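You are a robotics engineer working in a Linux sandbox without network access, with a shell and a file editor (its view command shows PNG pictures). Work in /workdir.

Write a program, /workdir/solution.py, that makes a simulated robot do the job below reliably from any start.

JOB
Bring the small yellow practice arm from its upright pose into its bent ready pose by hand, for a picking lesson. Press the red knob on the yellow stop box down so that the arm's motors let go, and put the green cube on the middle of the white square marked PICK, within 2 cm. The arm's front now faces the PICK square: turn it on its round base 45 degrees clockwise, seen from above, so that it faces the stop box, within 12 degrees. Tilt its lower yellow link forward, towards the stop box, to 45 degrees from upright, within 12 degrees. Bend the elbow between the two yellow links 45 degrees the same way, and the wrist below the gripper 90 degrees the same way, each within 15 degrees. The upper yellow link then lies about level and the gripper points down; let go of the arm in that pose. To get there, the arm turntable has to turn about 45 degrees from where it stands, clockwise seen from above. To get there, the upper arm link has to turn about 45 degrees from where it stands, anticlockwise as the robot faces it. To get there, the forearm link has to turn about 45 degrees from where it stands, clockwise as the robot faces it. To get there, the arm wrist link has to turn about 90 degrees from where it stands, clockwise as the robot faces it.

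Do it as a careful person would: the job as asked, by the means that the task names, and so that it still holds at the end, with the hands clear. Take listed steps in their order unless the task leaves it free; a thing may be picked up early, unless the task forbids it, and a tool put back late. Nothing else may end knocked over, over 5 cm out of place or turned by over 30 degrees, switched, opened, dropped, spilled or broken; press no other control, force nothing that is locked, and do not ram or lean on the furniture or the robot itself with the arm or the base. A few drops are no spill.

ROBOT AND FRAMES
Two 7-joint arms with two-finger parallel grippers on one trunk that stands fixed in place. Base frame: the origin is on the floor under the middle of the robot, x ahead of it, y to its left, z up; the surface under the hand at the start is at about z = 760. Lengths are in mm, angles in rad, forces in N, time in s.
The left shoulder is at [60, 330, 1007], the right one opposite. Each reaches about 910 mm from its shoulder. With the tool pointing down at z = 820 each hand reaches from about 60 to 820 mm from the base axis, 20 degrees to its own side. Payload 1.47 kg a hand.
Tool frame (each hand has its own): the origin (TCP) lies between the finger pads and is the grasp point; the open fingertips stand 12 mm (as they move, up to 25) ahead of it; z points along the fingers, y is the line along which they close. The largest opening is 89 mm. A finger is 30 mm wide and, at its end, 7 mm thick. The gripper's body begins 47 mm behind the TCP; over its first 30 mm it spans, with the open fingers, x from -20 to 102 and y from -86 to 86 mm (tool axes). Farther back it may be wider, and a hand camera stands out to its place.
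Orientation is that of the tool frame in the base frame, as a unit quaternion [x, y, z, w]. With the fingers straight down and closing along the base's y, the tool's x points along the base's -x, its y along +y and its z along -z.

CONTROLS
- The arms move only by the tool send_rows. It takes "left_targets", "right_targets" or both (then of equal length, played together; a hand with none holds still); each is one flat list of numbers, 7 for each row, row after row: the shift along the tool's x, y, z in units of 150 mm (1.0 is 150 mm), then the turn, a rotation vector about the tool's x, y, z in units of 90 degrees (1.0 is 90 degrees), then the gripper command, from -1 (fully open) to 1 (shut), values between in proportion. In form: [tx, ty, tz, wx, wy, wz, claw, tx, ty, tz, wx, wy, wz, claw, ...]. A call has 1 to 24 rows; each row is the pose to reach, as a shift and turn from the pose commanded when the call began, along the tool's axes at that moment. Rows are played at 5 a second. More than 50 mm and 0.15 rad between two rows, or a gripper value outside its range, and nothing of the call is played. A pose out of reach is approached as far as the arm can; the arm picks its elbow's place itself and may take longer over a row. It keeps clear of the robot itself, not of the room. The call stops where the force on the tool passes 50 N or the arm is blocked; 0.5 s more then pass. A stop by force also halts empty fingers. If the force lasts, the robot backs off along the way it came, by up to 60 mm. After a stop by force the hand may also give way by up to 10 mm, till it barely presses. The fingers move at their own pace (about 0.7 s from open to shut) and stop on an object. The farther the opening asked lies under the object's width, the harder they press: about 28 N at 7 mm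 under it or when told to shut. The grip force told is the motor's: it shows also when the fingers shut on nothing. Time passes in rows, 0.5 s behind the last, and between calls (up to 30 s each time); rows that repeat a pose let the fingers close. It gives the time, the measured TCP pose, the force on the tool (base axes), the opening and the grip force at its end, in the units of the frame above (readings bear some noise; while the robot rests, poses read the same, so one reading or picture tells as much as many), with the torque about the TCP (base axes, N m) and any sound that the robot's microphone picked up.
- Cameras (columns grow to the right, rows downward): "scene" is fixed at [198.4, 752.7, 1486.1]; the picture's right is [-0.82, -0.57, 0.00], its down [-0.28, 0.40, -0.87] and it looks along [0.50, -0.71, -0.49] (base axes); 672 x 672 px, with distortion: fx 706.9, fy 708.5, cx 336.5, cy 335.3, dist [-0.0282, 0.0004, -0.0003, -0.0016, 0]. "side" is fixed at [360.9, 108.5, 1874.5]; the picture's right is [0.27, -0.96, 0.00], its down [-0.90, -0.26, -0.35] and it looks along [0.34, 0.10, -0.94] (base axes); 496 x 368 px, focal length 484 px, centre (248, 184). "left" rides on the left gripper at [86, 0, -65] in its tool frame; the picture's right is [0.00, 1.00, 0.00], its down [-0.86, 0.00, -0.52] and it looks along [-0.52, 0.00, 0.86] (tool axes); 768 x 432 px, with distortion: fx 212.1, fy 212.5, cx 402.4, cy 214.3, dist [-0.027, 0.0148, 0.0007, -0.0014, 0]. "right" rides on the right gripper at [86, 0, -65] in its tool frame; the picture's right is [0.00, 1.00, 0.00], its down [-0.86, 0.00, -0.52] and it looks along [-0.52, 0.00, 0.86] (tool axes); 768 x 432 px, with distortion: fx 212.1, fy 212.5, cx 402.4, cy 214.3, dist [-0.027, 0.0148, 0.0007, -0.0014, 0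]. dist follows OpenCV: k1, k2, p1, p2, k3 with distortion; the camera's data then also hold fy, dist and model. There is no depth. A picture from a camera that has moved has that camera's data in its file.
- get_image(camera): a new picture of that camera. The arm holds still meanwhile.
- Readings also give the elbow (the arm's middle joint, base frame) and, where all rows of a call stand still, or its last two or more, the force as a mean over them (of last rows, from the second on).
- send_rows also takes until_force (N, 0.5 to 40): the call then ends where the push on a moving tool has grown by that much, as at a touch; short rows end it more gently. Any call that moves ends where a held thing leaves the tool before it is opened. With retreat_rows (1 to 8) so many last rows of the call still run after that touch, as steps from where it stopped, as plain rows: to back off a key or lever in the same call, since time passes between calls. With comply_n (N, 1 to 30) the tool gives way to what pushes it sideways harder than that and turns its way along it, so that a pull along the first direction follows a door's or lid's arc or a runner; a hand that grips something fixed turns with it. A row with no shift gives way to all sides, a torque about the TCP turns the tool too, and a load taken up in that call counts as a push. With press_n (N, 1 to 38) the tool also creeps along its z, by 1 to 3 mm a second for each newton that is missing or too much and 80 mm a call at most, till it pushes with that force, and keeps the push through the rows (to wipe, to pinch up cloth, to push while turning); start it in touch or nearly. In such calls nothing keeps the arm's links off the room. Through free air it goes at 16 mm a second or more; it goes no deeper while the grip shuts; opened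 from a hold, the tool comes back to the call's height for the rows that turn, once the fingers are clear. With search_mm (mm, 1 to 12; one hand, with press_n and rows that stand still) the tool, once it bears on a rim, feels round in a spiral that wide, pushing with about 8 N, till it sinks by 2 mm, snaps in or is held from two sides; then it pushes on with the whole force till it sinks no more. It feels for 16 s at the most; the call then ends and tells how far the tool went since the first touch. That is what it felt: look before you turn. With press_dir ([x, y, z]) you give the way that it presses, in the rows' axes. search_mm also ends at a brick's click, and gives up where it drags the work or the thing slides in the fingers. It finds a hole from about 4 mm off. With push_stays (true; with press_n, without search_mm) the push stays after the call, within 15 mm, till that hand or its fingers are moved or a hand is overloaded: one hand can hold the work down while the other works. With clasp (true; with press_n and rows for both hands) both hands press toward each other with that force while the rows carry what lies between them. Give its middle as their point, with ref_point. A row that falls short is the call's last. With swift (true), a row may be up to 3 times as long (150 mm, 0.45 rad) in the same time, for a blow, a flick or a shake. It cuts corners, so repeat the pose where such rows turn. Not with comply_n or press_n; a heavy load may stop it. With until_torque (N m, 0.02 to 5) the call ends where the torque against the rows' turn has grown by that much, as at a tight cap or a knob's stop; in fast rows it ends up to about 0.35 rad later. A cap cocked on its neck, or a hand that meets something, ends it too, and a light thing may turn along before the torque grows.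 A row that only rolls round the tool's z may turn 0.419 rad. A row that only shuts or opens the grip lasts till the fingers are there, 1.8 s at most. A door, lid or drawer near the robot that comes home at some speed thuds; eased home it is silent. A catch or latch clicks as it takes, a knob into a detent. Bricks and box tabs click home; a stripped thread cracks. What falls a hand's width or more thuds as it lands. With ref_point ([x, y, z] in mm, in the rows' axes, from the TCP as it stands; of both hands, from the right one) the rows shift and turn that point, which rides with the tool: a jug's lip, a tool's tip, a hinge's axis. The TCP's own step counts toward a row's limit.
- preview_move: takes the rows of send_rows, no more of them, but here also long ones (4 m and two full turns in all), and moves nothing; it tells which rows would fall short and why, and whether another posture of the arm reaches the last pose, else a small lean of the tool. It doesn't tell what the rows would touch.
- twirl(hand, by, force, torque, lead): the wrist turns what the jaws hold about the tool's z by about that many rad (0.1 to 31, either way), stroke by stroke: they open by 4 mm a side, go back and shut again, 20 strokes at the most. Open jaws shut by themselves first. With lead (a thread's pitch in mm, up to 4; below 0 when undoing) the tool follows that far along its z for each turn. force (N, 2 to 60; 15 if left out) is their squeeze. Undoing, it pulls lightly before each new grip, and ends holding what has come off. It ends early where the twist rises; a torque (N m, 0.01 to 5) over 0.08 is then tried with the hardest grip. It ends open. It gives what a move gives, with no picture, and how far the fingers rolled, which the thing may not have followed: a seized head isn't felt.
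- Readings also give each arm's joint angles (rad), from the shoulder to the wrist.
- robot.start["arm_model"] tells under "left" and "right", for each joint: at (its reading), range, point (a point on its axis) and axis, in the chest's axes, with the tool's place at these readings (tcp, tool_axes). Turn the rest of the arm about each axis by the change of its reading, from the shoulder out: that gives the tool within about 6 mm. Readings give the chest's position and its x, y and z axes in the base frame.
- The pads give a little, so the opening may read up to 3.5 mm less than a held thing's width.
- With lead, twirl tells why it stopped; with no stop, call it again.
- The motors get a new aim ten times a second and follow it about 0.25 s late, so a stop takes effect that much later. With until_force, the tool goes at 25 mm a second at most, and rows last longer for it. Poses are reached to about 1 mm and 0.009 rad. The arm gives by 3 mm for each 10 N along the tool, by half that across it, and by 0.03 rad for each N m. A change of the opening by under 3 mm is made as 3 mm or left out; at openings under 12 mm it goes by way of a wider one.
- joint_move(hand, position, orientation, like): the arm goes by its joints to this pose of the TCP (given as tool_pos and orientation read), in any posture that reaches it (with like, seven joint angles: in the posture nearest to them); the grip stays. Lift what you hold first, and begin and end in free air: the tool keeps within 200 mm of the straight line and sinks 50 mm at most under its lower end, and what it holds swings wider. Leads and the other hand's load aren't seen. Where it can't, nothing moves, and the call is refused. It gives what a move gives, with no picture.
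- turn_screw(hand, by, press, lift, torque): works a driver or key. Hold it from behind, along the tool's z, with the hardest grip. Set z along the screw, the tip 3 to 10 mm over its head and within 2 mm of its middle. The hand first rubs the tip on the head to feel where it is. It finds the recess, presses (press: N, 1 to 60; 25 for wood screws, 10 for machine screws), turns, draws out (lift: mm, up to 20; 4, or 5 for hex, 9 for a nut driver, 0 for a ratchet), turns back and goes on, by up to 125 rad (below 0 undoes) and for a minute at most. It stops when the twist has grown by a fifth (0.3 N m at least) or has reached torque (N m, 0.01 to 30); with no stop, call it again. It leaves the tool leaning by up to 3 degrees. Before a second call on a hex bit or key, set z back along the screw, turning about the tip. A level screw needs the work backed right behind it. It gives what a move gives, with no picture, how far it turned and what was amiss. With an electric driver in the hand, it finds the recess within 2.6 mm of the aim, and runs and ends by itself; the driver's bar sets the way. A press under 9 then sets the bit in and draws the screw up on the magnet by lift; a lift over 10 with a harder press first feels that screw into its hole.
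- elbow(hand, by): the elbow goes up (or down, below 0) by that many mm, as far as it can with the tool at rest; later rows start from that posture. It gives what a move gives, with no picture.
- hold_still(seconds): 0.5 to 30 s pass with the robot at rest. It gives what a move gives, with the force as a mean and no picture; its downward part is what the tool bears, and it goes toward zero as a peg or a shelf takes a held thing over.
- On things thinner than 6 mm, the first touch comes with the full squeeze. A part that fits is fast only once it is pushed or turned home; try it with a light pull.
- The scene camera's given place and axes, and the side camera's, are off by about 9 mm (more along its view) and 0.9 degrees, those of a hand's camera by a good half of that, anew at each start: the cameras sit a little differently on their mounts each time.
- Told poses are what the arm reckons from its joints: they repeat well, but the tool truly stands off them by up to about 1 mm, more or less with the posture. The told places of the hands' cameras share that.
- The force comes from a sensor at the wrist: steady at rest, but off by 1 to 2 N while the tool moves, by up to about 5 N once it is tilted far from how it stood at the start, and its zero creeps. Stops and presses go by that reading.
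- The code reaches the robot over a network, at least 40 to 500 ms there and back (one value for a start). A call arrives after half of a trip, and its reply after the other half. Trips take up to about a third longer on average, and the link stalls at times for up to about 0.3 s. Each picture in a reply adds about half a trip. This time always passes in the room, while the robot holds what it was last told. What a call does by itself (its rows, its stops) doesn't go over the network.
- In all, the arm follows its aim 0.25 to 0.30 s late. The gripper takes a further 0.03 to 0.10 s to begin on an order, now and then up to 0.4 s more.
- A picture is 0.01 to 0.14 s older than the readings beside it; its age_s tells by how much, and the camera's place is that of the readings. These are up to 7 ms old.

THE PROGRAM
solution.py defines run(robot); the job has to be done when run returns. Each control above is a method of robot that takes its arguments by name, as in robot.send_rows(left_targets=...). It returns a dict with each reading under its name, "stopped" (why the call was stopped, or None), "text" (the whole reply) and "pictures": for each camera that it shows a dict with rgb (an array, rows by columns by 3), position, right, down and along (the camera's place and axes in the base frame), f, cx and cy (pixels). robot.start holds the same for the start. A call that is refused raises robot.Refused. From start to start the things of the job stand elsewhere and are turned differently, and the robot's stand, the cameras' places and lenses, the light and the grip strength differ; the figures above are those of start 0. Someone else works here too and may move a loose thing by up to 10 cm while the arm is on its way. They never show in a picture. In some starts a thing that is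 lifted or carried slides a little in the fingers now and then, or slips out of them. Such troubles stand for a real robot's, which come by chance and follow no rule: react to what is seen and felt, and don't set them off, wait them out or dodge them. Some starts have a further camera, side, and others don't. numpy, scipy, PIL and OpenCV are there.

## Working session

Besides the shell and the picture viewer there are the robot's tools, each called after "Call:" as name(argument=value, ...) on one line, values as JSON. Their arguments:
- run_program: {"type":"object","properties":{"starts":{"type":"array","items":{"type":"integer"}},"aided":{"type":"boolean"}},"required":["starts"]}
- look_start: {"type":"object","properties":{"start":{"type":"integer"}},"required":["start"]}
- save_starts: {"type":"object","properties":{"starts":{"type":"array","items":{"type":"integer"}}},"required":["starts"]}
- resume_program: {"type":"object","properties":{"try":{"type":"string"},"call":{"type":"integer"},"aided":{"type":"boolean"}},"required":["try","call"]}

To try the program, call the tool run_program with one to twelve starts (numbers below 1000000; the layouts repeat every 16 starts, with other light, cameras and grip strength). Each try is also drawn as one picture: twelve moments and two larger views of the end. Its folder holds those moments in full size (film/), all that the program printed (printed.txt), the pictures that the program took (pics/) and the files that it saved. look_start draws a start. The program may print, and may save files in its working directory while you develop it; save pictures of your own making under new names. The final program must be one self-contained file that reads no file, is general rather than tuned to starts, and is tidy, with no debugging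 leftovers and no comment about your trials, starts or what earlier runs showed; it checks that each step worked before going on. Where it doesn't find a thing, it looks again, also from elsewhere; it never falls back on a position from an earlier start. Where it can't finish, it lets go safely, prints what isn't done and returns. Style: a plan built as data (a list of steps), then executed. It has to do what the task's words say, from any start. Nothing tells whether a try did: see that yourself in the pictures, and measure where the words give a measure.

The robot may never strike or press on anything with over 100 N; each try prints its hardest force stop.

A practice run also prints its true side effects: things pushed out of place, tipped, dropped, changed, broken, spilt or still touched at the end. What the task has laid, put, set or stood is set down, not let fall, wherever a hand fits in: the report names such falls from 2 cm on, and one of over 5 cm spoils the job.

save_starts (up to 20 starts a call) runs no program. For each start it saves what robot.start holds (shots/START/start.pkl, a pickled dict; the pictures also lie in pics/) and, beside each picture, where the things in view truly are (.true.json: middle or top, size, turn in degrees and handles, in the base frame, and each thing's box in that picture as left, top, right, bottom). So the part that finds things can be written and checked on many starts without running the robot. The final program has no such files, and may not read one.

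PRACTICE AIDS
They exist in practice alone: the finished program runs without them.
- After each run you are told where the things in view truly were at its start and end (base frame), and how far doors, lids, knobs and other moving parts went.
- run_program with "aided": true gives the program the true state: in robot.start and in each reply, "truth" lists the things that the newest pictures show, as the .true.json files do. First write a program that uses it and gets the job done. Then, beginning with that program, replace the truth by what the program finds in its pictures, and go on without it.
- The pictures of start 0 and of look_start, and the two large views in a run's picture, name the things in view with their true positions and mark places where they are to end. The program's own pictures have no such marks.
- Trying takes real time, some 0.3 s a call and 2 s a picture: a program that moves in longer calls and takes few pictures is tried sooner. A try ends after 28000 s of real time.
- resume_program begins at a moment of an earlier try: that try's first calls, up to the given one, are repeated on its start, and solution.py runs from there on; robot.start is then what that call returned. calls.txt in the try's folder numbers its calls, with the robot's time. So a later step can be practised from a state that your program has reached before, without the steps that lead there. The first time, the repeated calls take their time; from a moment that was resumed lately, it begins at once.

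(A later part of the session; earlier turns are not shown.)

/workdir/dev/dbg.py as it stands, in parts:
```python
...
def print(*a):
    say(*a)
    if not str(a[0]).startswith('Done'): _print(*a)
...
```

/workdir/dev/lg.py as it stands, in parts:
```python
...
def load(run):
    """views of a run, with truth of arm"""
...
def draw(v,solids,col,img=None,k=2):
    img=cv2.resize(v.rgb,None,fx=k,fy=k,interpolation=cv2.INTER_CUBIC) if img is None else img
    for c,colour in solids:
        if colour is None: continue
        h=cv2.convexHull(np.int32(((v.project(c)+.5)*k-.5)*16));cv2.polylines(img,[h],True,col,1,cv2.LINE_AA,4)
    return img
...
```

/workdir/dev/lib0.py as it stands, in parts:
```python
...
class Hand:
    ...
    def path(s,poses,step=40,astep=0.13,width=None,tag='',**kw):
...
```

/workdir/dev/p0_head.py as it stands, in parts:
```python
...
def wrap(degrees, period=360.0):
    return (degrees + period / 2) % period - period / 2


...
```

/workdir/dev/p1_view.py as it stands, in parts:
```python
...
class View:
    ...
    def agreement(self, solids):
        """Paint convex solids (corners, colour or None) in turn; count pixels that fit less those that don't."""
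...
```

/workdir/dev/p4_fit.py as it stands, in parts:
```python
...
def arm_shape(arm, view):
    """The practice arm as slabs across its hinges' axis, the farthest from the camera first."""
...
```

Call:
run_program(starts=[0,1,5,7,9,14], aided=true)

```text
start 0: the program ran to its end; ended at 205 s after 112 calls; force stops 0; side effects: none; picture: runs/014_start0/film.png
truly, at the start (base frame, mm): emergency stop knob middle [640.0, 380.0, 836.0], slid to 0.0 (shut 0.0, open 7.0); test cube middle [606.0, -99.0, 772.0], turned -82.0 degrees; pick sticker top [670.0, 130.0, 760.0], turned -90.0 degrees; arm turntable middle [900.0, 130.0, 852.0], turned to 0.0 degrees (shut 0.0, open 90.0); upper arm link middle [900.0, 130.0, 964.0], turned to -0.0 degrees (shut 0.0, open 85.0); forearm link middle [900.0, 130.0, 1100.0], turned to -0.0 degrees (shut 0.0, open 120.0); arm wrist link middle [900.0, 130.0, 1190.0], turned to -0.0 degrees (shut 0.0, open 90.0)
truly, at the end (base frame, mm): emergency stop knob middle [640.0, 380.0, 829.0], slid to 7.0 (shut 0.0, open 7.0); test cube middle [670.0, 127.0, 772.0], turned -53.0 degrees; pick sticker top [670.0, 130.0, 760.0], turned -90.0 degrees; arm turntable middle [900.0, 130.0, 852.0], turned to -45.9 degrees (shut 0.0, open 90.0); upper arm link middle [855.0, 176.0, 936.0], turned to 47.1 degrees (shut 0.0, open 85.0); forearm link middle [771.0, 263.0, 974.0], turned to 45.0 degrees (shut 0.0, open 120.0); arm wrist link middle [733.0, 303.0, 938.0], turned to 87.1 degrees (shut 0.0, open 90.0); peg block middle [545.0, 220.0, 773.0], turned -90.0 degrees; right gripper jaw middle [713.0, 284.0, 898.0], slid to 0.0 (shut 0.0, open 21.0); brass peg middle [545.0, 270.0, 796.0],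 turned -90.0 degrees; test cube middle [555.0, -17.0, 772.0], turned -99.0 degrees; left gripper jaw middle [752.0, 322.0, 898.0], slid to 0.0 (shut 0.0, open 21.0); steel peg middle [540.0, 360.0, 790.0], turned -90.0 degrees; test cube middle [555.0, -161.0, 772.0], turned -71.0 degrees; steel parts dish middle [758.0, 375.0, 777.0], turned -90.0 degrees; free key middle [588.0, -831.0, 789.0], slid to -0.0 (shut 0.0, open 1.0)
truly, parts that move: emergency stop knob slides from 0 (shut) to 7 (open) mm: 0 at the start, 0 to 7 on the way, 7 at the end; arm turntable turns from 0 (shut) to 90 (open) degrees: 0 at the start, -46 to 0.3 on the way, -45.9 at the end; upper arm link turns from 0 (shut) to 85 (open) degrees: -0 at the start, -0.3 to 47.2 on the way, 47.1 at the end; forearm link turns from 0 (shut) to 120 (open) degrees: -0 at the start, -0 to 45.2 on the way, 45 at the end; arm wrist link turns from 0 (shut) to 90 (open) degrees: -0 at the start, -0 to 87.1 on the way, 87.1 at the end; free key slides from 0 (shut) to 1 (open) mm: -0 at the start, -0 to -0 on the way, -0 at the end; open key slides from 0 (shut) to 1 (open) mm: -0 at the start, -0 to -0 on the way, -0 at the end; speed key slides from 0 (shut) to 1 (open) mm: -0 at the start, -0 to -0 on the way, -0 at the end

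start 1: the program ran to its end; ended at 219 s after 107 calls; force stops 0; side effects: none; picture: runs/014_start1/film.png
truly, at the start (base frame, mm): emergency stop knob middle [640.0, 330.0, 836.0], slid to 0.0 (shut 0.0, open 7.0); test cube middle [532.0, -60.0, 772.0], turned -154.0 degrees; pick sticker top [670.0, 80.0, 760.0], turned -90.0 degrees; arm turntable middle [900.0, 80.0, 852.0], turned to 0.0 degrees (shut 0.0, open 90.0); upper arm link middle [900.0, 80.0, 964.0], turned to -0.0 degrees (shut 0.0, open 85.0); forearm link middle [900.0, 80.0, 1100.0], turned to -0.0 degrees (shut 0.0, open 120.0); arm wrist link middle [900.0, 80.0, 1190.0], turned to -0.0 degrees (shut 0.0, open 90.0)
truly, at the end (base frame, mm): emergency stop knob middle [640.0, 330.0, 829.0], slid to 7.0 (shut 0.0, open 7.0); test cube middle [665.0, 80.0, 772.0], turned -146.0 degrees; pick sticker top [670.0, 80.0, 760.0], turned -90.0 degrees; arm turntable middle [900.0, 80.0, 852.0], turned to -67.0 degrees (shut 0.0, open 90.0); upper arm link middle [874.0, 141.0, 933.0], turned to 49.0 degrees (shut 0.0, open 85.0); forearm link middle [833.0, 237.0, 1023.0], turned to 0.3 degrees (shut 0.0, open 120.0); arm wrist link middle [807.0, 299.0, 1080.0], turned to 0.6 degrees (shut 0.0, open 90.0); brass peg middle [545.0, 220.0, 796.0], turned -90.0 degrees; peg block middle [545.0, 170.0, 773.0], turned -90.0 degrees; steel peg middle [540.0, 310.0, 790.0], turned -90.0 degrees; right gripper jaw middle [770.0, 316.0, 1106.0], slid to 0.0 (shut 0.0, open 21.0); test cube middle [469.0, -20.0, 772.0], turned -99.0 degrees; steel parts dish middle [758.0, 325.0, 777.0], turned -90.0 degrees; left gripper jaw middle [820.0, 337.0, 1106.0], slid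 to 0.0 (shut 0.0, open 21.0); bench scale tare button middle [864.0, 260.0, 779.0], slid to -0.0 (shut 0.0, open 2.0); test cube middle [469.0, -164.0, 772.0], turned -71.0 degrees
truly, parts that move: emergency stop knob slides from 0 (shut) to 7 (open) mm: 0 at the start, 0 to 7 on the way, 7 at the end; arm turntable turns from 0 (shut) to 90 (open) degrees: 0 at the start, -68 to 0.1 on the way, -67 at the end; upper arm link turns from 0 (shut) to 85 (open) degrees: -0 at the start, -0 to 50.8 on the way, 49 at the end; forearm link turns from 0 (shut) to 120 (open) degrees: -0 at the start, -0 to 0.3 on the way, 0.3 at the end; arm wrist link turns from 0 (shut) to 90 (open) degrees: -0 at the start, -0 to 0.6 on the way, 0.6 at the end; free key slides from 0 (shut) to 1 (open) mm: -0 at the start, -0 to -0 on the way, -0 at the end; open key slides from 0 (shut) to 1 (open) mm: -0 at the start, -0 to -0 on the way, -0 at the end; speed key slides from 0 (shut) to 1 (open) mm: -0 at the start, -0 to -0 on the way, -0 at the end
Stopped: the practice arm does not show where it should be.
Not done: tilt the lower link; bend the elbow; bend the wrist; check the cube and the pose with the hands clear.

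start 5: the program ran to its end; ended at 205 s after 113 calls; force stops 0; side effects: none; picture: runs/014_start5/film.png
truly, at the start (base frame, mm): emergency stop knob middle [640.0, 280.0, 836.0], slid to 0.0 (shut 0.0, open 7.0); test cube middle [635.0, -128.0, 772.0], turned -146.0 degrees; pick sticker top [670.0, 30.0, 760.0], turned -90.0 degrees; arm turntable middle [900.0, 30.0, 852.0], turned to 0.0 degrees (shut 0.0, open 90.0); upper arm link middle [900.0, 30.0, 964.0], turned to -0.0 degrees (shut 0.0, open 85.0); forearm link middle [900.0, 30.0, 1100.0], turned to -0.0 degrees (shut 0.0, open 120.0); arm wrist link middle [900.0, 30.0, 1190.0], turned to -0.0 degrees (shut 0.0, open 90.0)
truly, at the end (base frame, mm): emergency stop knob middle [640.0, 280.0, 829.0], slid to 7.0 (shut 0.0, open 7.0); test cube middle [670.0, 29.0, 772.0], turned -149.0 degrees; pick sticker top [670.0, 30.0, 760.0], turned -90.0 degrees; arm turntable middle [900.0, 30.0, 852.0], turned to -46.5 degrees (shut 0.0, open 90.0); upper arm link middle [856.0, 76.0, 937.0], turned to 46.0 degrees (shut 0.0, open 85.0); forearm link middle [774.0, 163.0, 979.0], turned to 44.3 degrees (shut 0.0, open 120.0); arm wrist link middle [736.0, 203.0, 944.0], turned to 89.2 degrees (shut 0.0, open 90.0); test cube middle [555.0, -25.0, 772.0], turned -99.0 degrees; right gripper jaw middle [716.0, 184.0, 905.0], slid to 0.0 (shut 0.0, open 21.0); peg block middle [545.0, 120.0, 773.0], turned -90.0 degrees; brass peg middle [545.0, 170.0, 796.0], turned -90.0 degrees; left gripper jaw middle [755.0, 221.0, 905.0], slid to 0.0 (shut 0.0, open 21.0); test cube middle [555.0, -169.0, 772.0], turned -71.0 degrees; steel peg middle [540.0, 260.0, 790.0],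 turned -90.0 degrees; test cube middle [563.0, -241.0, 772.0], turned -57.0 degrees; steel parts dish middle [758.0, 275.0, 777.0], turned -90.0 degrees
truly, parts that move: emergency stop knob slides from 0 (shut) to 7 (open) mm: 0 at the start, 0 to 7 on the way, 7 at the end; arm turntable turns from 0 (shut) to 90 (open) degrees: 0 at the start, -46.6 to 0.1 on the way, -46.5 at the end; upper arm link turns from 0 (shut) to 85 (open) degrees: -0 at the start, -0.2 to 46 on the way, 46 at the end; forearm link turns from 0 (shut) to 120 (open) degrees: -0 at the start, -0 to 44.9 on the way, 44.3 at the end; arm wrist link turns from 0 (shut) to 90 (open) degrees: -0 at the start, -0 to 89.2 on the way, 89.2 at the end; bench scale tare button slides from 0 (shut) to 2 (open) mm: -0 at the start, -0 to -0 on the way, -0 at the end; left gripper jaw slides from 0 (shut) to 21 (open) mm: 0 at the start, 0 to 0 on the way, 0 at the end; right gripper jaw slides from 0 (shut) to 21 (open) mm: 0 at the start, 0 to 0 on the way, 0 at the end

start 7: the program ran to its end; ended at 211 s after 121 calls; force stops 0; side effects: none; picture: runs/014_start7/film.png
truly, at the start (base frame, mm): emergency stop knob middle [640.0, 230.0, 836.0], slid to 0.0 (shut 0.0, open 7.0); test cube middle [565.0, -322.0, 772.0], turned -100.0 degrees; pick sticker top [670.0, -20.0, 760.0], turned -90.0 degrees; arm turntable middle [900.0, -20.0, 852.0], turned to 0.0 degrees (shut 0.0, open 90.0); upper arm link middle [900.0, -20.0, 964.0], turned to -0.0 degrees (shut 0.0, open 85.0); forearm link middle [900.0, -20.0, 1100.0], turned to -0.0 degrees (shut 0.0, open 120.0); arm wrist link middle [900.0, -20.0, 1190.0], turned to -0.0 degrees (shut 0.0, open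 90.0)
truly, at the end (base frame, mm): emergency stop knob middle [640.0, 230.0, 829.0], slid to 7.0 (shut 0.0, open 7.0); test cube middle [665.0, -20.0, 772.0], turned -153.0 degrees; pick sticker top [670.0, -20.0, 760.0], turned -90.0 degrees; arm turntable middle [900.0, -20.0, 852.0], turned to -46.2 degrees (shut 0.0, open 90.0); upper arm link middle [855.0, 26.0, 936.0], turned to 46.6 degrees (shut 0.0, open 85.0); forearm link middle [772.0, 113.0, 979.0], turned to 42.9 degrees (shut 0.0, open 120.0); arm wrist link middle [734.0, 153.0, 945.0], turned to 89.0 degrees (shut 0.0, open 90.0); right gripper jaw middle [714.0, 135.0, 905.0], slid to 0.0 (shut 0.0, open 21.0); peg block middle [545.0, 70.0, 773.0], turned -90.0 degrees; brass peg middle [545.0, 120.0, 796.0], turned -90.0 degrees; left gripper jaw middle [752.0, 172.0, 905.0], slid to 0.0 (shut 0.0, open 21.0); steel peg middle [540.0, 210.0, 790.0], turned -90.0 degrees; test cube middle [555.0, -274.0, 772.0], turned -99.0 degrees; cross screwdriver middle [575.0, -633.0, 775.0], turned -86.0 degrees; test cube middle [563.0, -489.0, 772.0], turned -57.0 degrees; steel parts dish middle [758.0, 225.0, 777.0], turned -90.0 degrees
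truly, parts that move: emergency stop knob slides from 0 (shut) to 7 (open) mm: 0 at the start, 0 to 7 on the way, 7 at the end; arm turntable turns from 0 (shut) to 90 (open) degrees: 0 at the start, -46.4 to 0 on the way, -46.2 at the end; upper arm link turns from 0 (shut) to 85 (open) degrees: -0 at the start, -0 to 46.8 on the way, 46.6 at the end; forearm link turns from 0 (shut) to 120 (open) degrees: -0 at the start, -0 to 43.6 on the way, 42.9 at the end; arm wrist link turns from 0 (shut) to 90 (open) degrees: -0 at the start, -0 to 89 on the way, 89 at the end; bench scale tare button slides from 0 (shut) to 2 (open) mm: -0 at the start, -0 to -0 on the way, -0 at the end; right gripper jaw slides from 0 (shut) to 21 (open) mm: 0 at the start, 0 to 0 on the way, 0 at the end; left gripper jaw slides from 0 (shut) to 21 (open) mm: 0 at the start, 0 to 0 on the way, 0 at the end

start 9: the program ran to its end; ended at 191 s after 111 calls; force stops 0; side effects: none; picture: runs/014_start9/film.png
truly, at the start (base frame, mm): emergency stop knob middle [640.0, 380.0, 836.0], slid to 0.0 (shut 0.0, open 7.0); test cube middle [618.0, 25.0, 772.0], turned 144.0 degrees; pick sticker top [670.0, 130.0, 760.0], turned -90.0 degrees; arm turntable middle [900.0, 130.0, 852.0], turned to 0.0 degrees (shut 0.0, open 90.0); upper arm link middle [900.0, 130.0, 964.0], turned to -0.0 degrees (shut 0.0, open 85.0); forearm link middle [900.0, 130.0, 1100.0], turned to -0.0 degrees (shut 0.0, open 120.0); arm wrist link middle [900.0, 130.0, 1190.0], turned to -0.0 degrees (shut 0.0, open 90.0)
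truly, at the end (base frame, mm): emergency stop knob middle [640.0, 380.0, 829.0], slid to 7.0 (shut 0.0, open 7.0); test cube middle [670.0, 128.0, 772.0], turned 162.0 degrees; pick sticker top [670.0, 130.0, 760.0], turned -90.0 degrees; arm turntable middle [900.0, 130.0, 852.0], turned to -46.5 degrees (shut 0.0, open 90.0); upper arm link middle [856.0, 176.0, 937.0], turned to 45.8 degrees (shut 0.0, open 85.0); forearm link middle [774.0, 263.0, 980.0], turned to 43.7 degrees (shut 0.0, open 120.0); arm wrist link middle [735.0, 304.0, 946.0], turned to 87.4 degrees (shut 0.0, open 90.0); test cube middle [555.0, 112.0, 772.0], turned -99.0 degrees; right gripper jaw middle [714.0, 287.0, 907.0], slid to 0.0 (shut 0.0, open 21.0); peg block middle [545.0, 220.0, 773.0], turned -90.0 degrees; brass peg middle [545.0, 270.0, 796.0], turned -90.0 degrees; test cube middle [555.0, -32.0, 772.0], turned -71.0 degrees; left gripper jaw middle [753.0, 324.0, 907.0], slid to 0.0 (shut 0.0, open 21.0); steel peg middle [540.0, 360.0, 790.0], turned -90.0 degrees; test cube middle [563.0, -104.0, 772.0], turned -57.0 degrees; steel parts dish middle [758.0, 375.0, 777.0], turned -90.0 degrees
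truly, parts that move: emergency stop knob slides from 0 (shut) to 7 (open) mm: 0 at the start, 0 to 7 on the way, 7 at the end; arm turntable turns from 0 (shut) to 90 (open) degrees: 0 at the start, -46.5 to 0.1 on the way, -46.5 at the end; upper arm link turns from 0 (shut) to 85 (open) degrees: -0 at the start, -0.2 to 45.8 on the way, 45.8 at the end; forearm link turns from 0 (shut) to 120 (open) degrees: -0 at the start, -0 to 43.9 on the way, 43.7 at the end; arm wrist link turns from 0 (shut) to 90 (open) degrees: -0 at the start, -0 to 87.4 on the way, 87.4 at the end; free key slides from 0 (shut) to 1 (open) mm: -0 at the start, -0 to -0 on the way, -0 at the end; open key slides from 0 (shut) to 1 (open) mm: -0 at the start, -0 to -0 on the way, -0 at the end; speed key slides from 0 (shut) to 1 (open) mm: -0 at the start, -0 to -0 on the way, -0 at the end

start 14: the program ran to its end; ended at 227 s after 112 calls; force stops 0; side effects: none; picture: runs/014_start14/film.png
truly, at the start (base frame, mm): emergency stop knob middle [640.0, 230.0, 836.0], slid to 0.0 (shut 0.0, open 7.0); test cube middle [632.0, -255.0, 772.0], turned -163.0 degrees; pick sticker top [670.0, -20.0, 760.0], turned -90.0 degrees; arm turntable middle [900.0, -20.0, 852.0], turned to 0.0 degrees (shut 0.0, open 90.0); upper arm link middle [900.0, -20.0, 964.0], turned to -0.0 degrees (shut 0.0, open 85.0); forearm link middle [900.0, -20.0, 1100.0], turned to -0.0 degrees (shut 0.0, open 120.0); arm wrist link middle [900.0, -20.0, 1190.0], turned to -0.0 degrees (shut 0.0, open 90.0)
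truly, at the end (base frame, mm): emergency stop knob middle [640.0, 230.0, 829.0], slid to 7.0 (shut 0.0, open 7.0); test cube middle [668.0, -20.0, 772.0], turned -153.0 degrees; pick sticker top [670.0, -20.0, 760.0], turned -90.0 degrees; arm turntable middle [900.0, -20.0, 852.0], turned to -45.7 degrees (shut 0.0, open 90.0); upper arm link middle [855.0, 26.0, 936.0], turned to 46.7 degrees (shut 0.0, open 85.0); forearm link middle [771.0, 112.0, 978.0], turned to 43.7 degrees (shut 0.0, open 120.0); arm wrist link middle [733.0, 152.0, 943.0], turned to 88.3 degrees (shut 0.0, open 90.0); right gripper jaw middle [713.0, 134.0, 903.0], slid to 0.0 (shut 0.0, open 21.0); peg block middle [545.0, 70.0, 773.0], turned -90.0 degrees; brass peg middle [545.0, 120.0, 796.0], turned -90.0 degrees; test cube middle [555.0, -180.0, 772.0], turned -99.0 degrees; left gripper jaw middle [751.0, 171.0, 903.0], slid to 0.0 (shut 0.0, open 21.0); steel peg middle [540.0, 210.0, 790.0], turned -90.0 degrees; test cube middle [555.0, -324.0, 772.0], turned -71.0 degrees; cross screwdriver middle [575.0, -540.0, 775.0], turned -86.0 degrees; steel parts dish middle [758.0, 225.0, 777.0], turned -90.0 degrees
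truly, parts that move: emergency stop knob slides from 0 (shut) to 7 (open) mm: 0 at the start, 0 to 7 on the way, 7 at the end; arm turntable turns from 0 (shut) to 90 (open) degrees: 0 at the start, -45.9 to 0 on the way, -45.7 at the end; upper arm link turns from 0 (shut) to 85 (open) degrees: -0 at the start, -0 to 46.8 on the way, 46.7 at the end; forearm link turns from 0 (shut) to 120 (open) degrees: -0 at the start, -0 to 43.9 on the way, 43.7 at the end; arm wrist link turns from 0 (shut) to 90 (open) degrees: -0 at the start, -0 to 88.3 on the way, 88.3 at the end; bench scale tare button slides from 0 (shut) to 2 (open) mm: -0 at the start, -0 to -0 on the way, -0 at the end; left gripper jaw slides from 0 (shut) to 21 (open) mm: 0 at the start, 0 to 0 on the way, 0 at the end; right gripper jaw slides from 0 (shut) to 21 (open) mm: 0 at the start, 0 to 0 on the way, 0 at the end
```

```bash
cd /workdir/runs; sed -n '/put the green/,$p' 014_start1/log.txt | cut -c1-200
```

```text
Done: put the green cube on PICK.
  #42 send_21 r t=84.1 p=448,-653,1114 F=-1,0,1 w=88.7 q=-0.6,-0.2,-0.1,1.9,-0.0,1.0,0.0 e=54,-335,1305  
  #43 send_ 1 r t=85.2 p=443,-651,1117 F=-0,1,0 w=88.7 q=-0.6,-0.2,-0.1,1.9,-0.0,1.1,0.0 e=50,-332,1304  
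  #44 joint 0 l t=87.3 p=597,315,1070 F=1,1,1 w=88.7 q=0.6,-0.3,-0.6,2.3,0.2,0.4,0.1 e=43,376,1301  
  #45 joint 0 l t=89.5 p=657,146,1023 F=2,2,1 w=88.7 q=1.4,0.5,-1.1,2.3,0.4,-0.6,0.2 e=127,166,1246  
  #46 look left [7.0, 0.0, -0.0, -0.0, -0.0] [[665.0, 80.0, -146.0]]
    FIT arm_shape 1 [892.5  83.2 180.    0.    0.    0. ] 1971
  #47 send_ 4 l t=92.3 p=764,82,993 F=2,2,2 w=88.7 q=1.2,0.9,-0.9,1.8,0.5,-0.4,0.4 e=196,115,1162  
  #48 look left [7.0, 0.0, -0.0, -0.0, -0.0] [[665.0, 80.0, -146.0]]
    FIT arm_shape 2 [ 899.6   80.2 -179.3    0.     0.     0. ] 6892
  #49 send_ 1 l t=95.0 p=763,82,994 F=2,2,2 w=88.7 q=1.2,0.9,-0.9,1.8,0.5,-0.4,0.4 e=196,115,1162  
  #50 send_ 2 l t=96.3 p=818,81,1012 F=2,2,2 w=88.7 q=1.0,1.0,-0.9,1.5,0.4,-0.2,0.4 e=235,131,1143  
  #51 send_14 l t=100.0 p=880,80,994 F=2,2,2 w=88.7 q=0.8,1.2,-0.9,1.1,0.4,-0.1,0.4 e=286,154,1086  
  #52 send_ 1 l t=102.1 p=880,80,993 F=1,3,2 w=58.7 q=0.8,1.2,-0.9,1.1,0.4,-0.1,0.4 e=286,154,1086  
  #53 send_24 l t=107.8 p=883,90,994 F=-2,1,1 w=58.7 q=-0.2,1.2,0.8,1.1,-0.7,-0.1,-0.1 e=347,355,1081  
  #54 send_10 l t=110.8 p=886,94,994 F=-2,1,1 w=58.7 q=-0.3,1.5,1.4,1.0,-0.7,0.3,-0.7 e=353,380,1025  
  #55 send_ 1 l t=111.9 p=886,94,994 F=-2,1,0 w=59.3 q=-0.3,1.5,1.4,1.0,-0.7,0.3,-0.7 e=353,379,1023  
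  #56 send_ 1 l t=113.0 p=886,94,994 F=2,0,1 w=58.7 q=-0.3,1.5,1.4,1.0,-0.7,0.3,-0.7 e=353,379,1023  
  #57 send_ 1 l t=114.6 p=886,94,994 F=1,1,0 w=88.7 q=-0.3,1.5,1.4,1.0,-0.7,0.3,-0.7 e=353,379,1023  
  #58 send_ 4 l t=116.5 p=840,143,1014 F=0,2,0 w=88.7 q=-0.6,1.4,1.4,1.4,-0.8,0.2,-0.6 e=324,460,1050  
  #59 send_ 2 l t=118.6 p=805,183,994 F=0,2,0 w=88.7 q=-0.8,1.4,1.4,1.6,-0.8,0.2,-0.6 e=295,508,1044  
  #60 look left [7.0, -46.5, -0.0, -0.0, 0.0] [[665.0, 80.0, -146.0]]
    FIT arm_shape 1 [899.6  80.2 136.7   0.    0.    0. ] 4680
  #61 send_ 4 l t=121.8 p=691,145,1034 F=1,1,0 w=88.7 q=-1.0,1.0,1.3,2.1,-0.8,-0.1,-0.3 e=237,522,1150  
Done: turn the practice arm to face the stop box.
  #62 joint 0 l t=123.9 p=691,146,1038 F=1,1,1 w=88.7 q=-0.7,0.3,1.0,2.0,-0.1,0.2,-0.0 e=180,376,1276  
  #63 joint 0 l t=126.6 p=691,144,1039 F=1,1,0 w=88.7 q=-0.1,0.2,0.4,1.9,0.7,0.4,0.3 e=171,323,1283  
  #64 joint 0 l t=128.6 p=691,144,1043 F=0,1,0 w=88.7 q=0.4,0.2,-0.3,1.9,1.4,0.7,0.6 e=173,300,1281  
  #65 joint 0 l t=130.5 p=691,144,1046 F=1,2,0 w=88.7 q=0.8,0.3,-0.7,2.0,2.1,1.0,0.9 e=169,270,1278  
  #66 send_ 4 l t=133.0 p=812,174,1007 F=1,2,0 w=88.7 q=0.5,0.8,-0.7,1.5,2.2,1.1,1.1 e=275,241,1192  
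  #67 send_ 1 l t=134.9 p=812,174,1007 F=1,2,0 w=88.7 q=0.5,0.8,-0.7,1.5,2.2,1.1,1.1 e=275,241,1192  
  #68 send_ 2 l t=136.3 p=844,141,1016 F=1,2,0 w=88.7 q=0.5,0.9,-0.7,1.3,2.2,1.0,1.1 e=292,235,1168  
  #69 send_14 l t=140.0 p=887,93,1007 F=1,2,0 w=88.7 q=0.5,1.1,-0.6,1.0,2.2,0.9,1.3 e=322,234,1110  
  #70 send_ 1 l t=142.1 p=888,94,1006 F=5,2,1 w=58.7 q=0.5,1.1,-0.6,1.0,2.2,0.9,1.3 e=322,234,1110  
  #71 send_24 l t=147.8 p=843,141,986 F=12,-2,4 w=58.7 q=0.5,0.9,-0.6,1.4,2.4,1.2,0.9 e=304,242,1152  
  #72 send_10 l t=150.7 p=826,158,967 F=8,-1,7 w=58.7 q=0.4,0.9,-0.6,1.5,2.5,1.3,0.8 e=306,246,1153  
  #73 send_ 3 l t=152.3 p=822,162,961 F=6,-0,8 w=58.7 q=0.4,0.9,-0.6,1.5,2.5,1.3,0.8 e=307,248,1151  
  #74 send_ 1 l t=154.2 p=822,163,960 F=0,3,0 w=58.7 q=0.4,0.9,-0.6,1.5,2.5,1.3,0.8 e=307,249,1152  
  #75 send_ 1 l t=156.5 p=823,162,961 F=1,2,0 w=88.7 q=0.4,0.9,-0.6,1.5,2.5,1.3,0.8 e=307,249,1152  
  #76 send_ 4 l t=158.2 p=774,213,953 F=1,2,0 w=88.7 q=0.4,0.8,-0.6,1.8,2.4,1.5,0.8 e=293,262,1180  
  #77 send_ 1 l t=159.4 p=766,224,958 F=1,2,-0 w=88.7 q=0.4,0.8,-0.6,1.8,2.4,1.5,0.8 e=285,265,1190  
  #78 send_ 5 l t=161.3 p=641,110,958 F=1,2,0 w=88.7 q=0.7,0.4,-0.6,2.3,2.5,1.3,0.5 e=198,252,1259  
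  #79 look left [7.0, -46.3, 45.8, 0.1, 0.1] [[665.0, 80.0, -146.0]]
    FIT arm_shape 1 [899.6  80.2 132.7  37.9   0.    0. ] 4235
  #80 send_ 5 l t=164.1 p=564,59,1129 F=1,2,0 w=88.7 q=0.8,-0.2,-0.5,2.3,2.5,0.7,0.5 e=69,354,1304  
  #81 send_11 l t=167.2 p=777,214,974 F=1,2,0 w=88.7 q=0.4,0.7,-0.6,1.7,2.3,1.4,0.8 e=280,263,1196  
  #82 send_ 1 l t=168.3 p=776,214,973 F=1,2,0 w=88.7 q=0.4,0.7,-0.6,1.7,2.3,1.4,0.8 e=280,262,1196  
  #83 send_ 1 l t=169.5 p=790,199,972 F=1,2,0 w=88.7 q=0.4,0.8,-0.6,1.7,2.4,1.3,0.8 e=285,258,1188  
  #84 send_14 l t=173.2 p=834,152,974 F=0,2,0 w=88.7 q=0.5,0.9,-0.6,1.4,2.4,1.2,0.9 e=304,244,1155  
  #85 send_ 1 l t=175.3 p=833,151,974 F=-2,3,0 w=59.3 q=0.5,0.9,-0.6,1.4,2.4,1.2,0.9 e=304,244,1155  
  #86 send_24 l t=181.0 p=830,155,970 F=7,-3,3 w=58.7 q=0.4,0.9,-0.6,1.5,2.5,1.3,0.9 e=306,248,1153  
  #87 send_ 9 l t=183.8 p=830,155,968 F=12,-4,3 w=58.7 q=0.4,0.9,-0.6,1.5,2.5,1.3,0.8 e=307,249,1152  
  #88 send_11 l t=186.9 p=828,157,966 F=15,-4,5 w=58.7 q=0.4,0.9,-0.5,1.5,2.5,1.3,0.8 e=308,250,1151  
  #89 send_ 1 l t=188.0 p=828,157,965 F=1,1,1 w=58.7 q=0.4,0.9,-0.5,1.5,2.5,1.3,0.8 e=309,251,1150  
  #90 send_ 1 l t=189.6 p=828,157,965 F=1,2,0 w=88.7 q=0.4,0.9,-0.5,1.5,2.5,1.3,0.8 e=308,251,1150  
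  #91 send_ 4 l t=191.3 p=780,208,958 F=1,2,-0 w=88.7 q=0.4,0.8,-0.6,1.7,2.4,1.5,0.8 e=294,263,1179  
  #92 send_ 1 l t=192.4 p=768,220,963 F=1,1,0 w=88.7 q=0.4,0.7,-0.6,1.8,2.4,1.4,0.8 e=283,266,1194  
  #93 send_ 1 l t=193.6 p=770,222,966 F=1,2,0 w=88.7 q=0.4,0.7,-0.6,1.8,2.4,1.4,0.8 e=283,267,1194  
  #94 send_ 5 l t=195.5 p=646,108,966 F=0,2,-0 w=88.7 q=0.7,0.4,-0.6,2.2,2.5,1.3,0.5 e=195,254,1261  
  #95 look left [7.0, -46.5, 50.8, 0.3, 0.5] [[665.0, 80.0, -146.0]]
    FIT arm_shape 1 [899.6  80.2 132.7  35.2   0.    0. ] 2265
  #96 send_ 5 l t=198.2 p=569,56,1135 F=1,2,0 w=88.7 q=0.8,-0.2,-0.5,2.3,2.4,0.7,0.5 e=71,352,1304  
  #97 send_11 l t=201.3 p=780,211,978 F=-2,0,-0 w=88.3 q=0.4,0.7,-0.6,1.7,2.3,1.4,0.8 e=279,261,1196  
  #98 send_ 1 l t=202.4 p=780,211,978 F=-1,0,-1 w=88.7 q=0.4,0.7,-0.6,1.7,2.3,1.4,0.8 e=279,260,1197  
  #99 send_ 1 l t=203.6 p=794,205,979 F=-3,8,-0 w=89.1 q=0.4,0.8,-0.6,1.7,2.4,1.3,0.8 e=284,258,1190  
  #100 send_ 1 l t=204.7 p=794,194,976 F=-5,8,-2 w=89.7 q=0.4,0.8,-0.6,1.7,2.4,1.3,0.8 e=284,256,1188  
  #101 send_14 l t=206.2 p=797,184,977 F=0,1,-2 w=88.3 q=0.4,0.8,-0.6,1.6,2.4,1.3,0.9 e=286,255,1185 stopped in row 3 (left hand): the force on the tool changed by as much 
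  #102 send_ 4 l t=207.9 p=749,237,977 F=1,2,0 w=88.7 q=0.4,0.7,-0.6,1.9,2.3,1.4,0.8 e=267,275,1214  
  #103 send_ 1 l t=209.2 p=766,224,958 F=1,2,0 w=88.7 q=0.4,0.8,-0.6,1.8,2.4,1.5,0.8 e=285,269,1192  
  #104 send_ 5 l t=211.9 p=642,111,959 F=1,2,0 w=88.7 q=0.7,0.4,-0.5,2.3,2.5,1.3,0.5 e=199,257,1260  
  #105 look left [7.0, -67.0, 49.0, 0.3, 0.6] [[665.0, 80.0, -146.0]]
    FIT arm_shape 2 [899.6  80.2 132.7  36.    0.    0. ] 416
Stopped: the practice arm does not show where it should be.
Not done: tilt the lower link; bend the elbow; bend the wrist; check the cube and the pose with the hands clear.
  #106 send_ 1 l t=214.6 p=641,112,959 F=1,2,0 w=88.7 q=0.7,0.4,-0.5,2.3,2.5,1.3,0.5 e=199,258,1260  
  #107 send_15 l t=218.5 p=595,164,955 F=1,2,0 w=88.7 q=0.6,0.3,-0.6,2.4,2.3,1.4,0.4 e=179,286,1276  
```

```bash
cd /workdir/dev; cat > t4.py <<'E'
from lg import *
V,H,d=load('014_start1');print(H['left'].mount)
ims=[]
for n in (79,95):
    v=V[n];img=draw(v,arm_shape(v.arm,v),(0,255,0));img=draw(v,arm_shape(v.fits[0][1],v),(255,0,0),img)
    y=cv2.resize(np.dstack([v.yellow,v.yellow,v.dark])*255,None,fx=2,fy=2).astype(np.uint8)
    ims.append(np.hstack([img[:,500:1400],y[:,500:1400]]))
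    print([(t,round(v.agreement(arm_shape(v.arm*[1,1,1,0,1,1]+[0,0,0,t,0,0],v)))) for t in range(30,56,2)])
cv2.imwrite('/tmp/a.png',np.vstack(ims)[:,:,::-1])
E
python3 t4.py
```

```text
[5.   3.37 1.27]
[(30, 1576), (32, 1892), (34, 2667), (36, 3671), (38, 4068), (40, 3689), (42, 3651), (44, 2987), (46, 2069), (48, -608), (50, -2601), (52, -4724), (54, -6943)]
[(30, 1314), (32, 1781), (34, 2247), (36, 2160), (38, 1448), (40, 888), (42, 462), (44, 18), (46, 422), (48, 1164), (50, 1210), (52, -2137), (54, -4402)]
```

View /tmp/a.png

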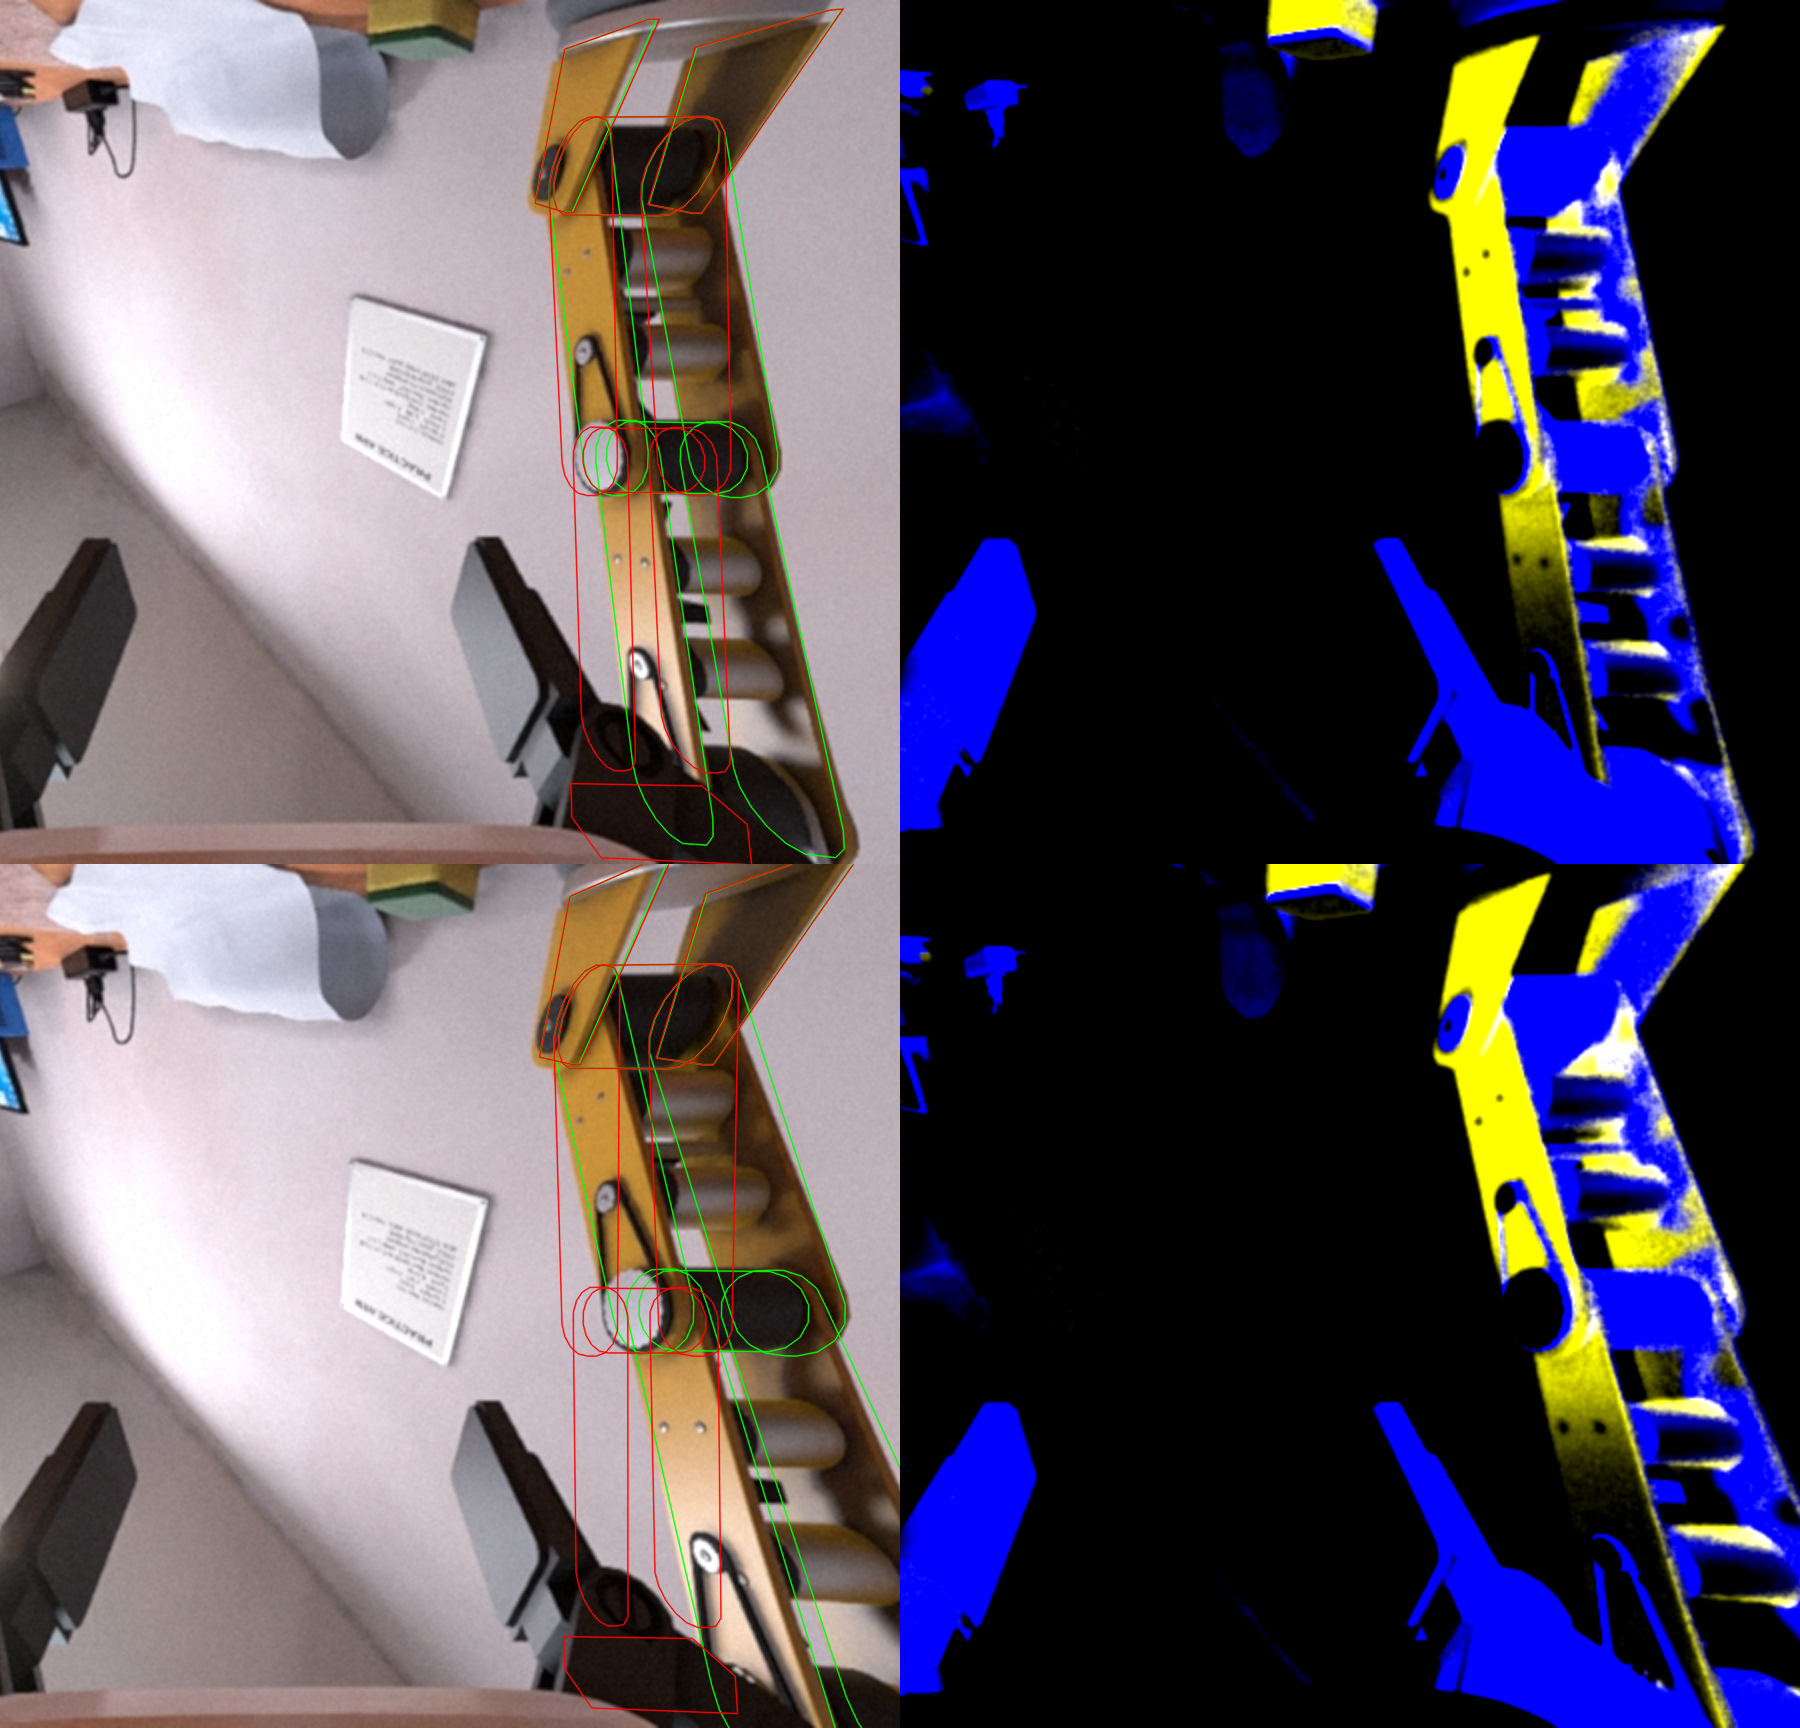

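```bash
cd /workdir/dev; cat > t5.py <<'E'
from lg import *
import sys,os
runs=[os.path.basename(r) for a in sys.argv[1:] for r in sorted(glob.glob(f'/workdir/runs/{a}*'))]
np.set_printoptions(precision=0,suppress=True,linewidth=200)
for run in runs:
    V,H,d=load(run);print(run,'mount',H['left'].mount)
    for n,v in V.items():
        for f in v.fits:
            if f[0]=='arm_shape': print('   ',n,len(f[3]),wrap(f[1]-v.arm),round(f[2]),v.arm[2:])
E
python3 t5.py 014
```

```text
014_start0 mount [ 1. -0. -3.]
    44 1 [ 1. -2. -0.  0.  0.  0.] 2318 [180.  -0.  -0.  -0.]
    46 2 [ 0. -2. -0.  0.  0.  0.] 8417 [180.  -0.  -0.  -0.]
    57 1 [ 0. -2.  3.  0.  0.  0.] 4825 [134.  -0.  -0.  -0.]
    76 1 [ 0. -2. -1. -1. -0. -0.] 5605 [134.  46.   0.   0.]
    83 2 [ 0. -2.  1.  1. -1.  4.] 9371 [134.  46.   0.   0.]
    85 3 [ 0. -2.  1.  1. -1.  4.] 15520 [134.  46.   0.   0.]
    96 1 [ 0. -2.  0.  2. -4.  7.] 8083 [134.  47.  45.   0.]
    98 2 [ 0. -2.  0.  2. -4.  5.] 13373 [134.  47.  45.   0.]
    109 1 [ 0. -2. -0.  1. -2.  5.] 9077 [134.  47.  45.  87.]
    112 2 [ 0. -2.  0.  1. -2.  3.] 13638 [134.  47.  45.  87.]
014_start1 mount [5. 3. 1.]
    46 1 [-8.  3.  1.  0.  0.  0.] 1971 [180.  -0.  -0.  -0.]
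    48 2 [-0.  0. -0.  0.  0.  0.] 6892 [180.  -0.  -0.  -0.]
    60 1 [-0.  0.  3.  0.  0.  0.] 4680 [134.  -0.  -0.   0.]
    79 1 [-0.  0. -1. -8. -0. -0.] 4235 [134.  46.   0.   0.]
    95 1 [ -0.   0.  -1. -16.  -0.  -0.] 2265 [134.  51.   0.   0.]
    105 2 [ -0.   0.  20. -13.  -0.  -1.] 416 [113.  49.   0.   1.]
014_start14 mount [ 0.  2. -3.]
    45 1 [-2.  0.  0.  0.  0.  0.] 2499 [180.  -0.  -0.  -0.]
    47 2 [-1. -0.  0.  0.  0.  0.] 8612 [180.  -0.  -0.  -0.]
    58 1 [-1. -0.  1.  0.  0.  0.] 5274 [134.   0.  -0.   0.]
    76 1 [-1. -0. -1. -2. -0. -0.] 5490 [134.  46.   0.   0.]
    83 2 [-1. -0.  1.  0. -0. 11.] 9177 [134.  46.   0.   0.]
    85 3 [-1. -0.  1.  0. -0.  1.] 15583 [134.  46.   0.   0.]
    96 1 [-1. -0.  0.  1. -2.  4.] 7798 [134.  47.  44.   0.]
    98 2 [-1. -0.  1.  1. -2.  2.] 12840 [134.  47.  44.   0.]
    109 1 [-1. -0.  1.  1. -2.  4.] 9147 [134.  47.  44.  88.]
    112 2 [-1. -0. -0.  1. -1.  2.] 13820 [134.  47.  44.  88.]
014_start5 mount [-3. -6.  5.]
    44 1 [ 3. -0.  0.  0.  0.  0.] 2643 [180.  -0.  -0.  -0.]
    46 2 [1. 1. 0. 0. 0. 0.] 9045 [180.  -0.  -0.  -0.]
    58 1 [1. 1. 7. 0. 0. 0.] 5005 [133.  -0.  -0.  -0.]
    77 1 [ 1.  1. -0. -0. -0. -0.] 7191 [134.  45.   0.   0.]
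    84 2 [  1.   1.   1.   0.  -0. -48.] 14667 [134.  45.   0.   0.]
    86 3 [  1.   1.   1.   0.  -0. -48.] 20639 [134.  45.   0.   0.]
    97 1 [ 1.  1.  1.  1. -2.  4.] 7850 [134.  46.  44.   0.]
    99 2 [ 1.  1.  1.  1. -1.  3.] 13204 [134.  46.  44.   0.]
    110 1 [ 1.  1. -0. -0.  0. -0.] 9992 [134.  46.  44.  89.]
    113 2 [ 1.  1.  0. -0.  0. -2.] 14996 [134.  46.  44.  89.]
014_start7 mount [ 2.  2. -6.]
    54 1 [1. 3. 1. 0. 0. 0.] 1772 [180.  -0.  -0.  -0.]
    56 2 [0. 2. 0. 0. 0. 0.] 7507 [180.  -0.  -0.  -0.]
    67 1 [ 0.  2.  3. -0.  0.  0.] 4397 [134.   0.  -0.   0.]
    85 1 [ 0.  2. -1. -2. -0. -0.] 4075 [134.  46.   0.   0.]
    92 2 [ 0.  2.  2.  0. -2. 20.] 7374 [134.  46.   0.   0.]
    94 3 [ 0.  2.  1. -0. -0.  4.] 13678 [134.  46.   0.   0.]
    105 1 [ 0.  2.  0.  1. -1.  3.] 7854 [134.  47.  43.   0.]
    107 2 [ 0.  2.  0.  1. -1.  4.] 12900 [134.  47.  43.   0.]
    118 1 [ 0.  2.  1.  1. -2.  3.] 8791 [134.  47.  43.  89.]
    121 2 [ 0.  2.  1.  0. -1.  1.] 13186 [134.  47.  43.  89.]
014_start9 mount [-4.  7. -0.]
    42 1 [ 2. -1. -0.  0.  0.  0.] 2115 [180.  -0.  -0.  -0.]
    44 2 [ 0. -2. -0.  0.  0.  0.] 7964 [180.  -0.  -0.  -0.]
    56 1 [ 0. -2.  0.  0.  0.  0.] 5166 [134.  -0.  -0.  -0.]
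    75 1 [ 0. -2. -1. -4. -0. -0.] 4759 [134.  45.   0.   0.]
    82 2 [ 0. -2.  1. -0.  1.  5.] 8870 [134.  45.   0.   0.]
    84 3 [ 0. -2.  1. -0.  2.  2.] 14322 [134.  45.   0.   0.]
    95 1 [ 0. -2. -0.  2. -4.  7.] 7407 [134.  46.  44.   0.]
    97 2 [ 0. -2. -0.  2. -3.  5.] 12473 [134.  46.  44.   0.]
    108 1 [ 0. -2.  0.  1. -2.  3.] 9601 [134.  46.  44.  87.]
    111 2 [ 0. -2.  0.  1. -1.  1.] 14109 [134.  46.  44.  87.]
```

```bash
cd /workdir/dev; cat > t4.py <<'E'
from lg import *
rows=[]
for run,ns in (('014_start5',(86,97,110,113)),('014_start7',(94,105,118,121)),('014_start9',(84,95,108,111))):
    V,H,d=load(run);a=[];b=[]
    for n in ns:
        v=V[n];img=draw(v,arm_shape(v.arm,v),(0,255,0),k=1)
        a.append(img[:,160:640]);b.append((np.dstack([v.yellow,v.yellow,v.dark])*255).astype(np.uint8)[:,160:640])
    rows+=[np.hstack(a)]+([np.hstack(b)] if run!='014_start9' else [])
cv2.imwrite('/tmp/a.png',np.vstack(rows)[:,:,::-1])
E
python3 t4.py
```

```text
(no output)
```

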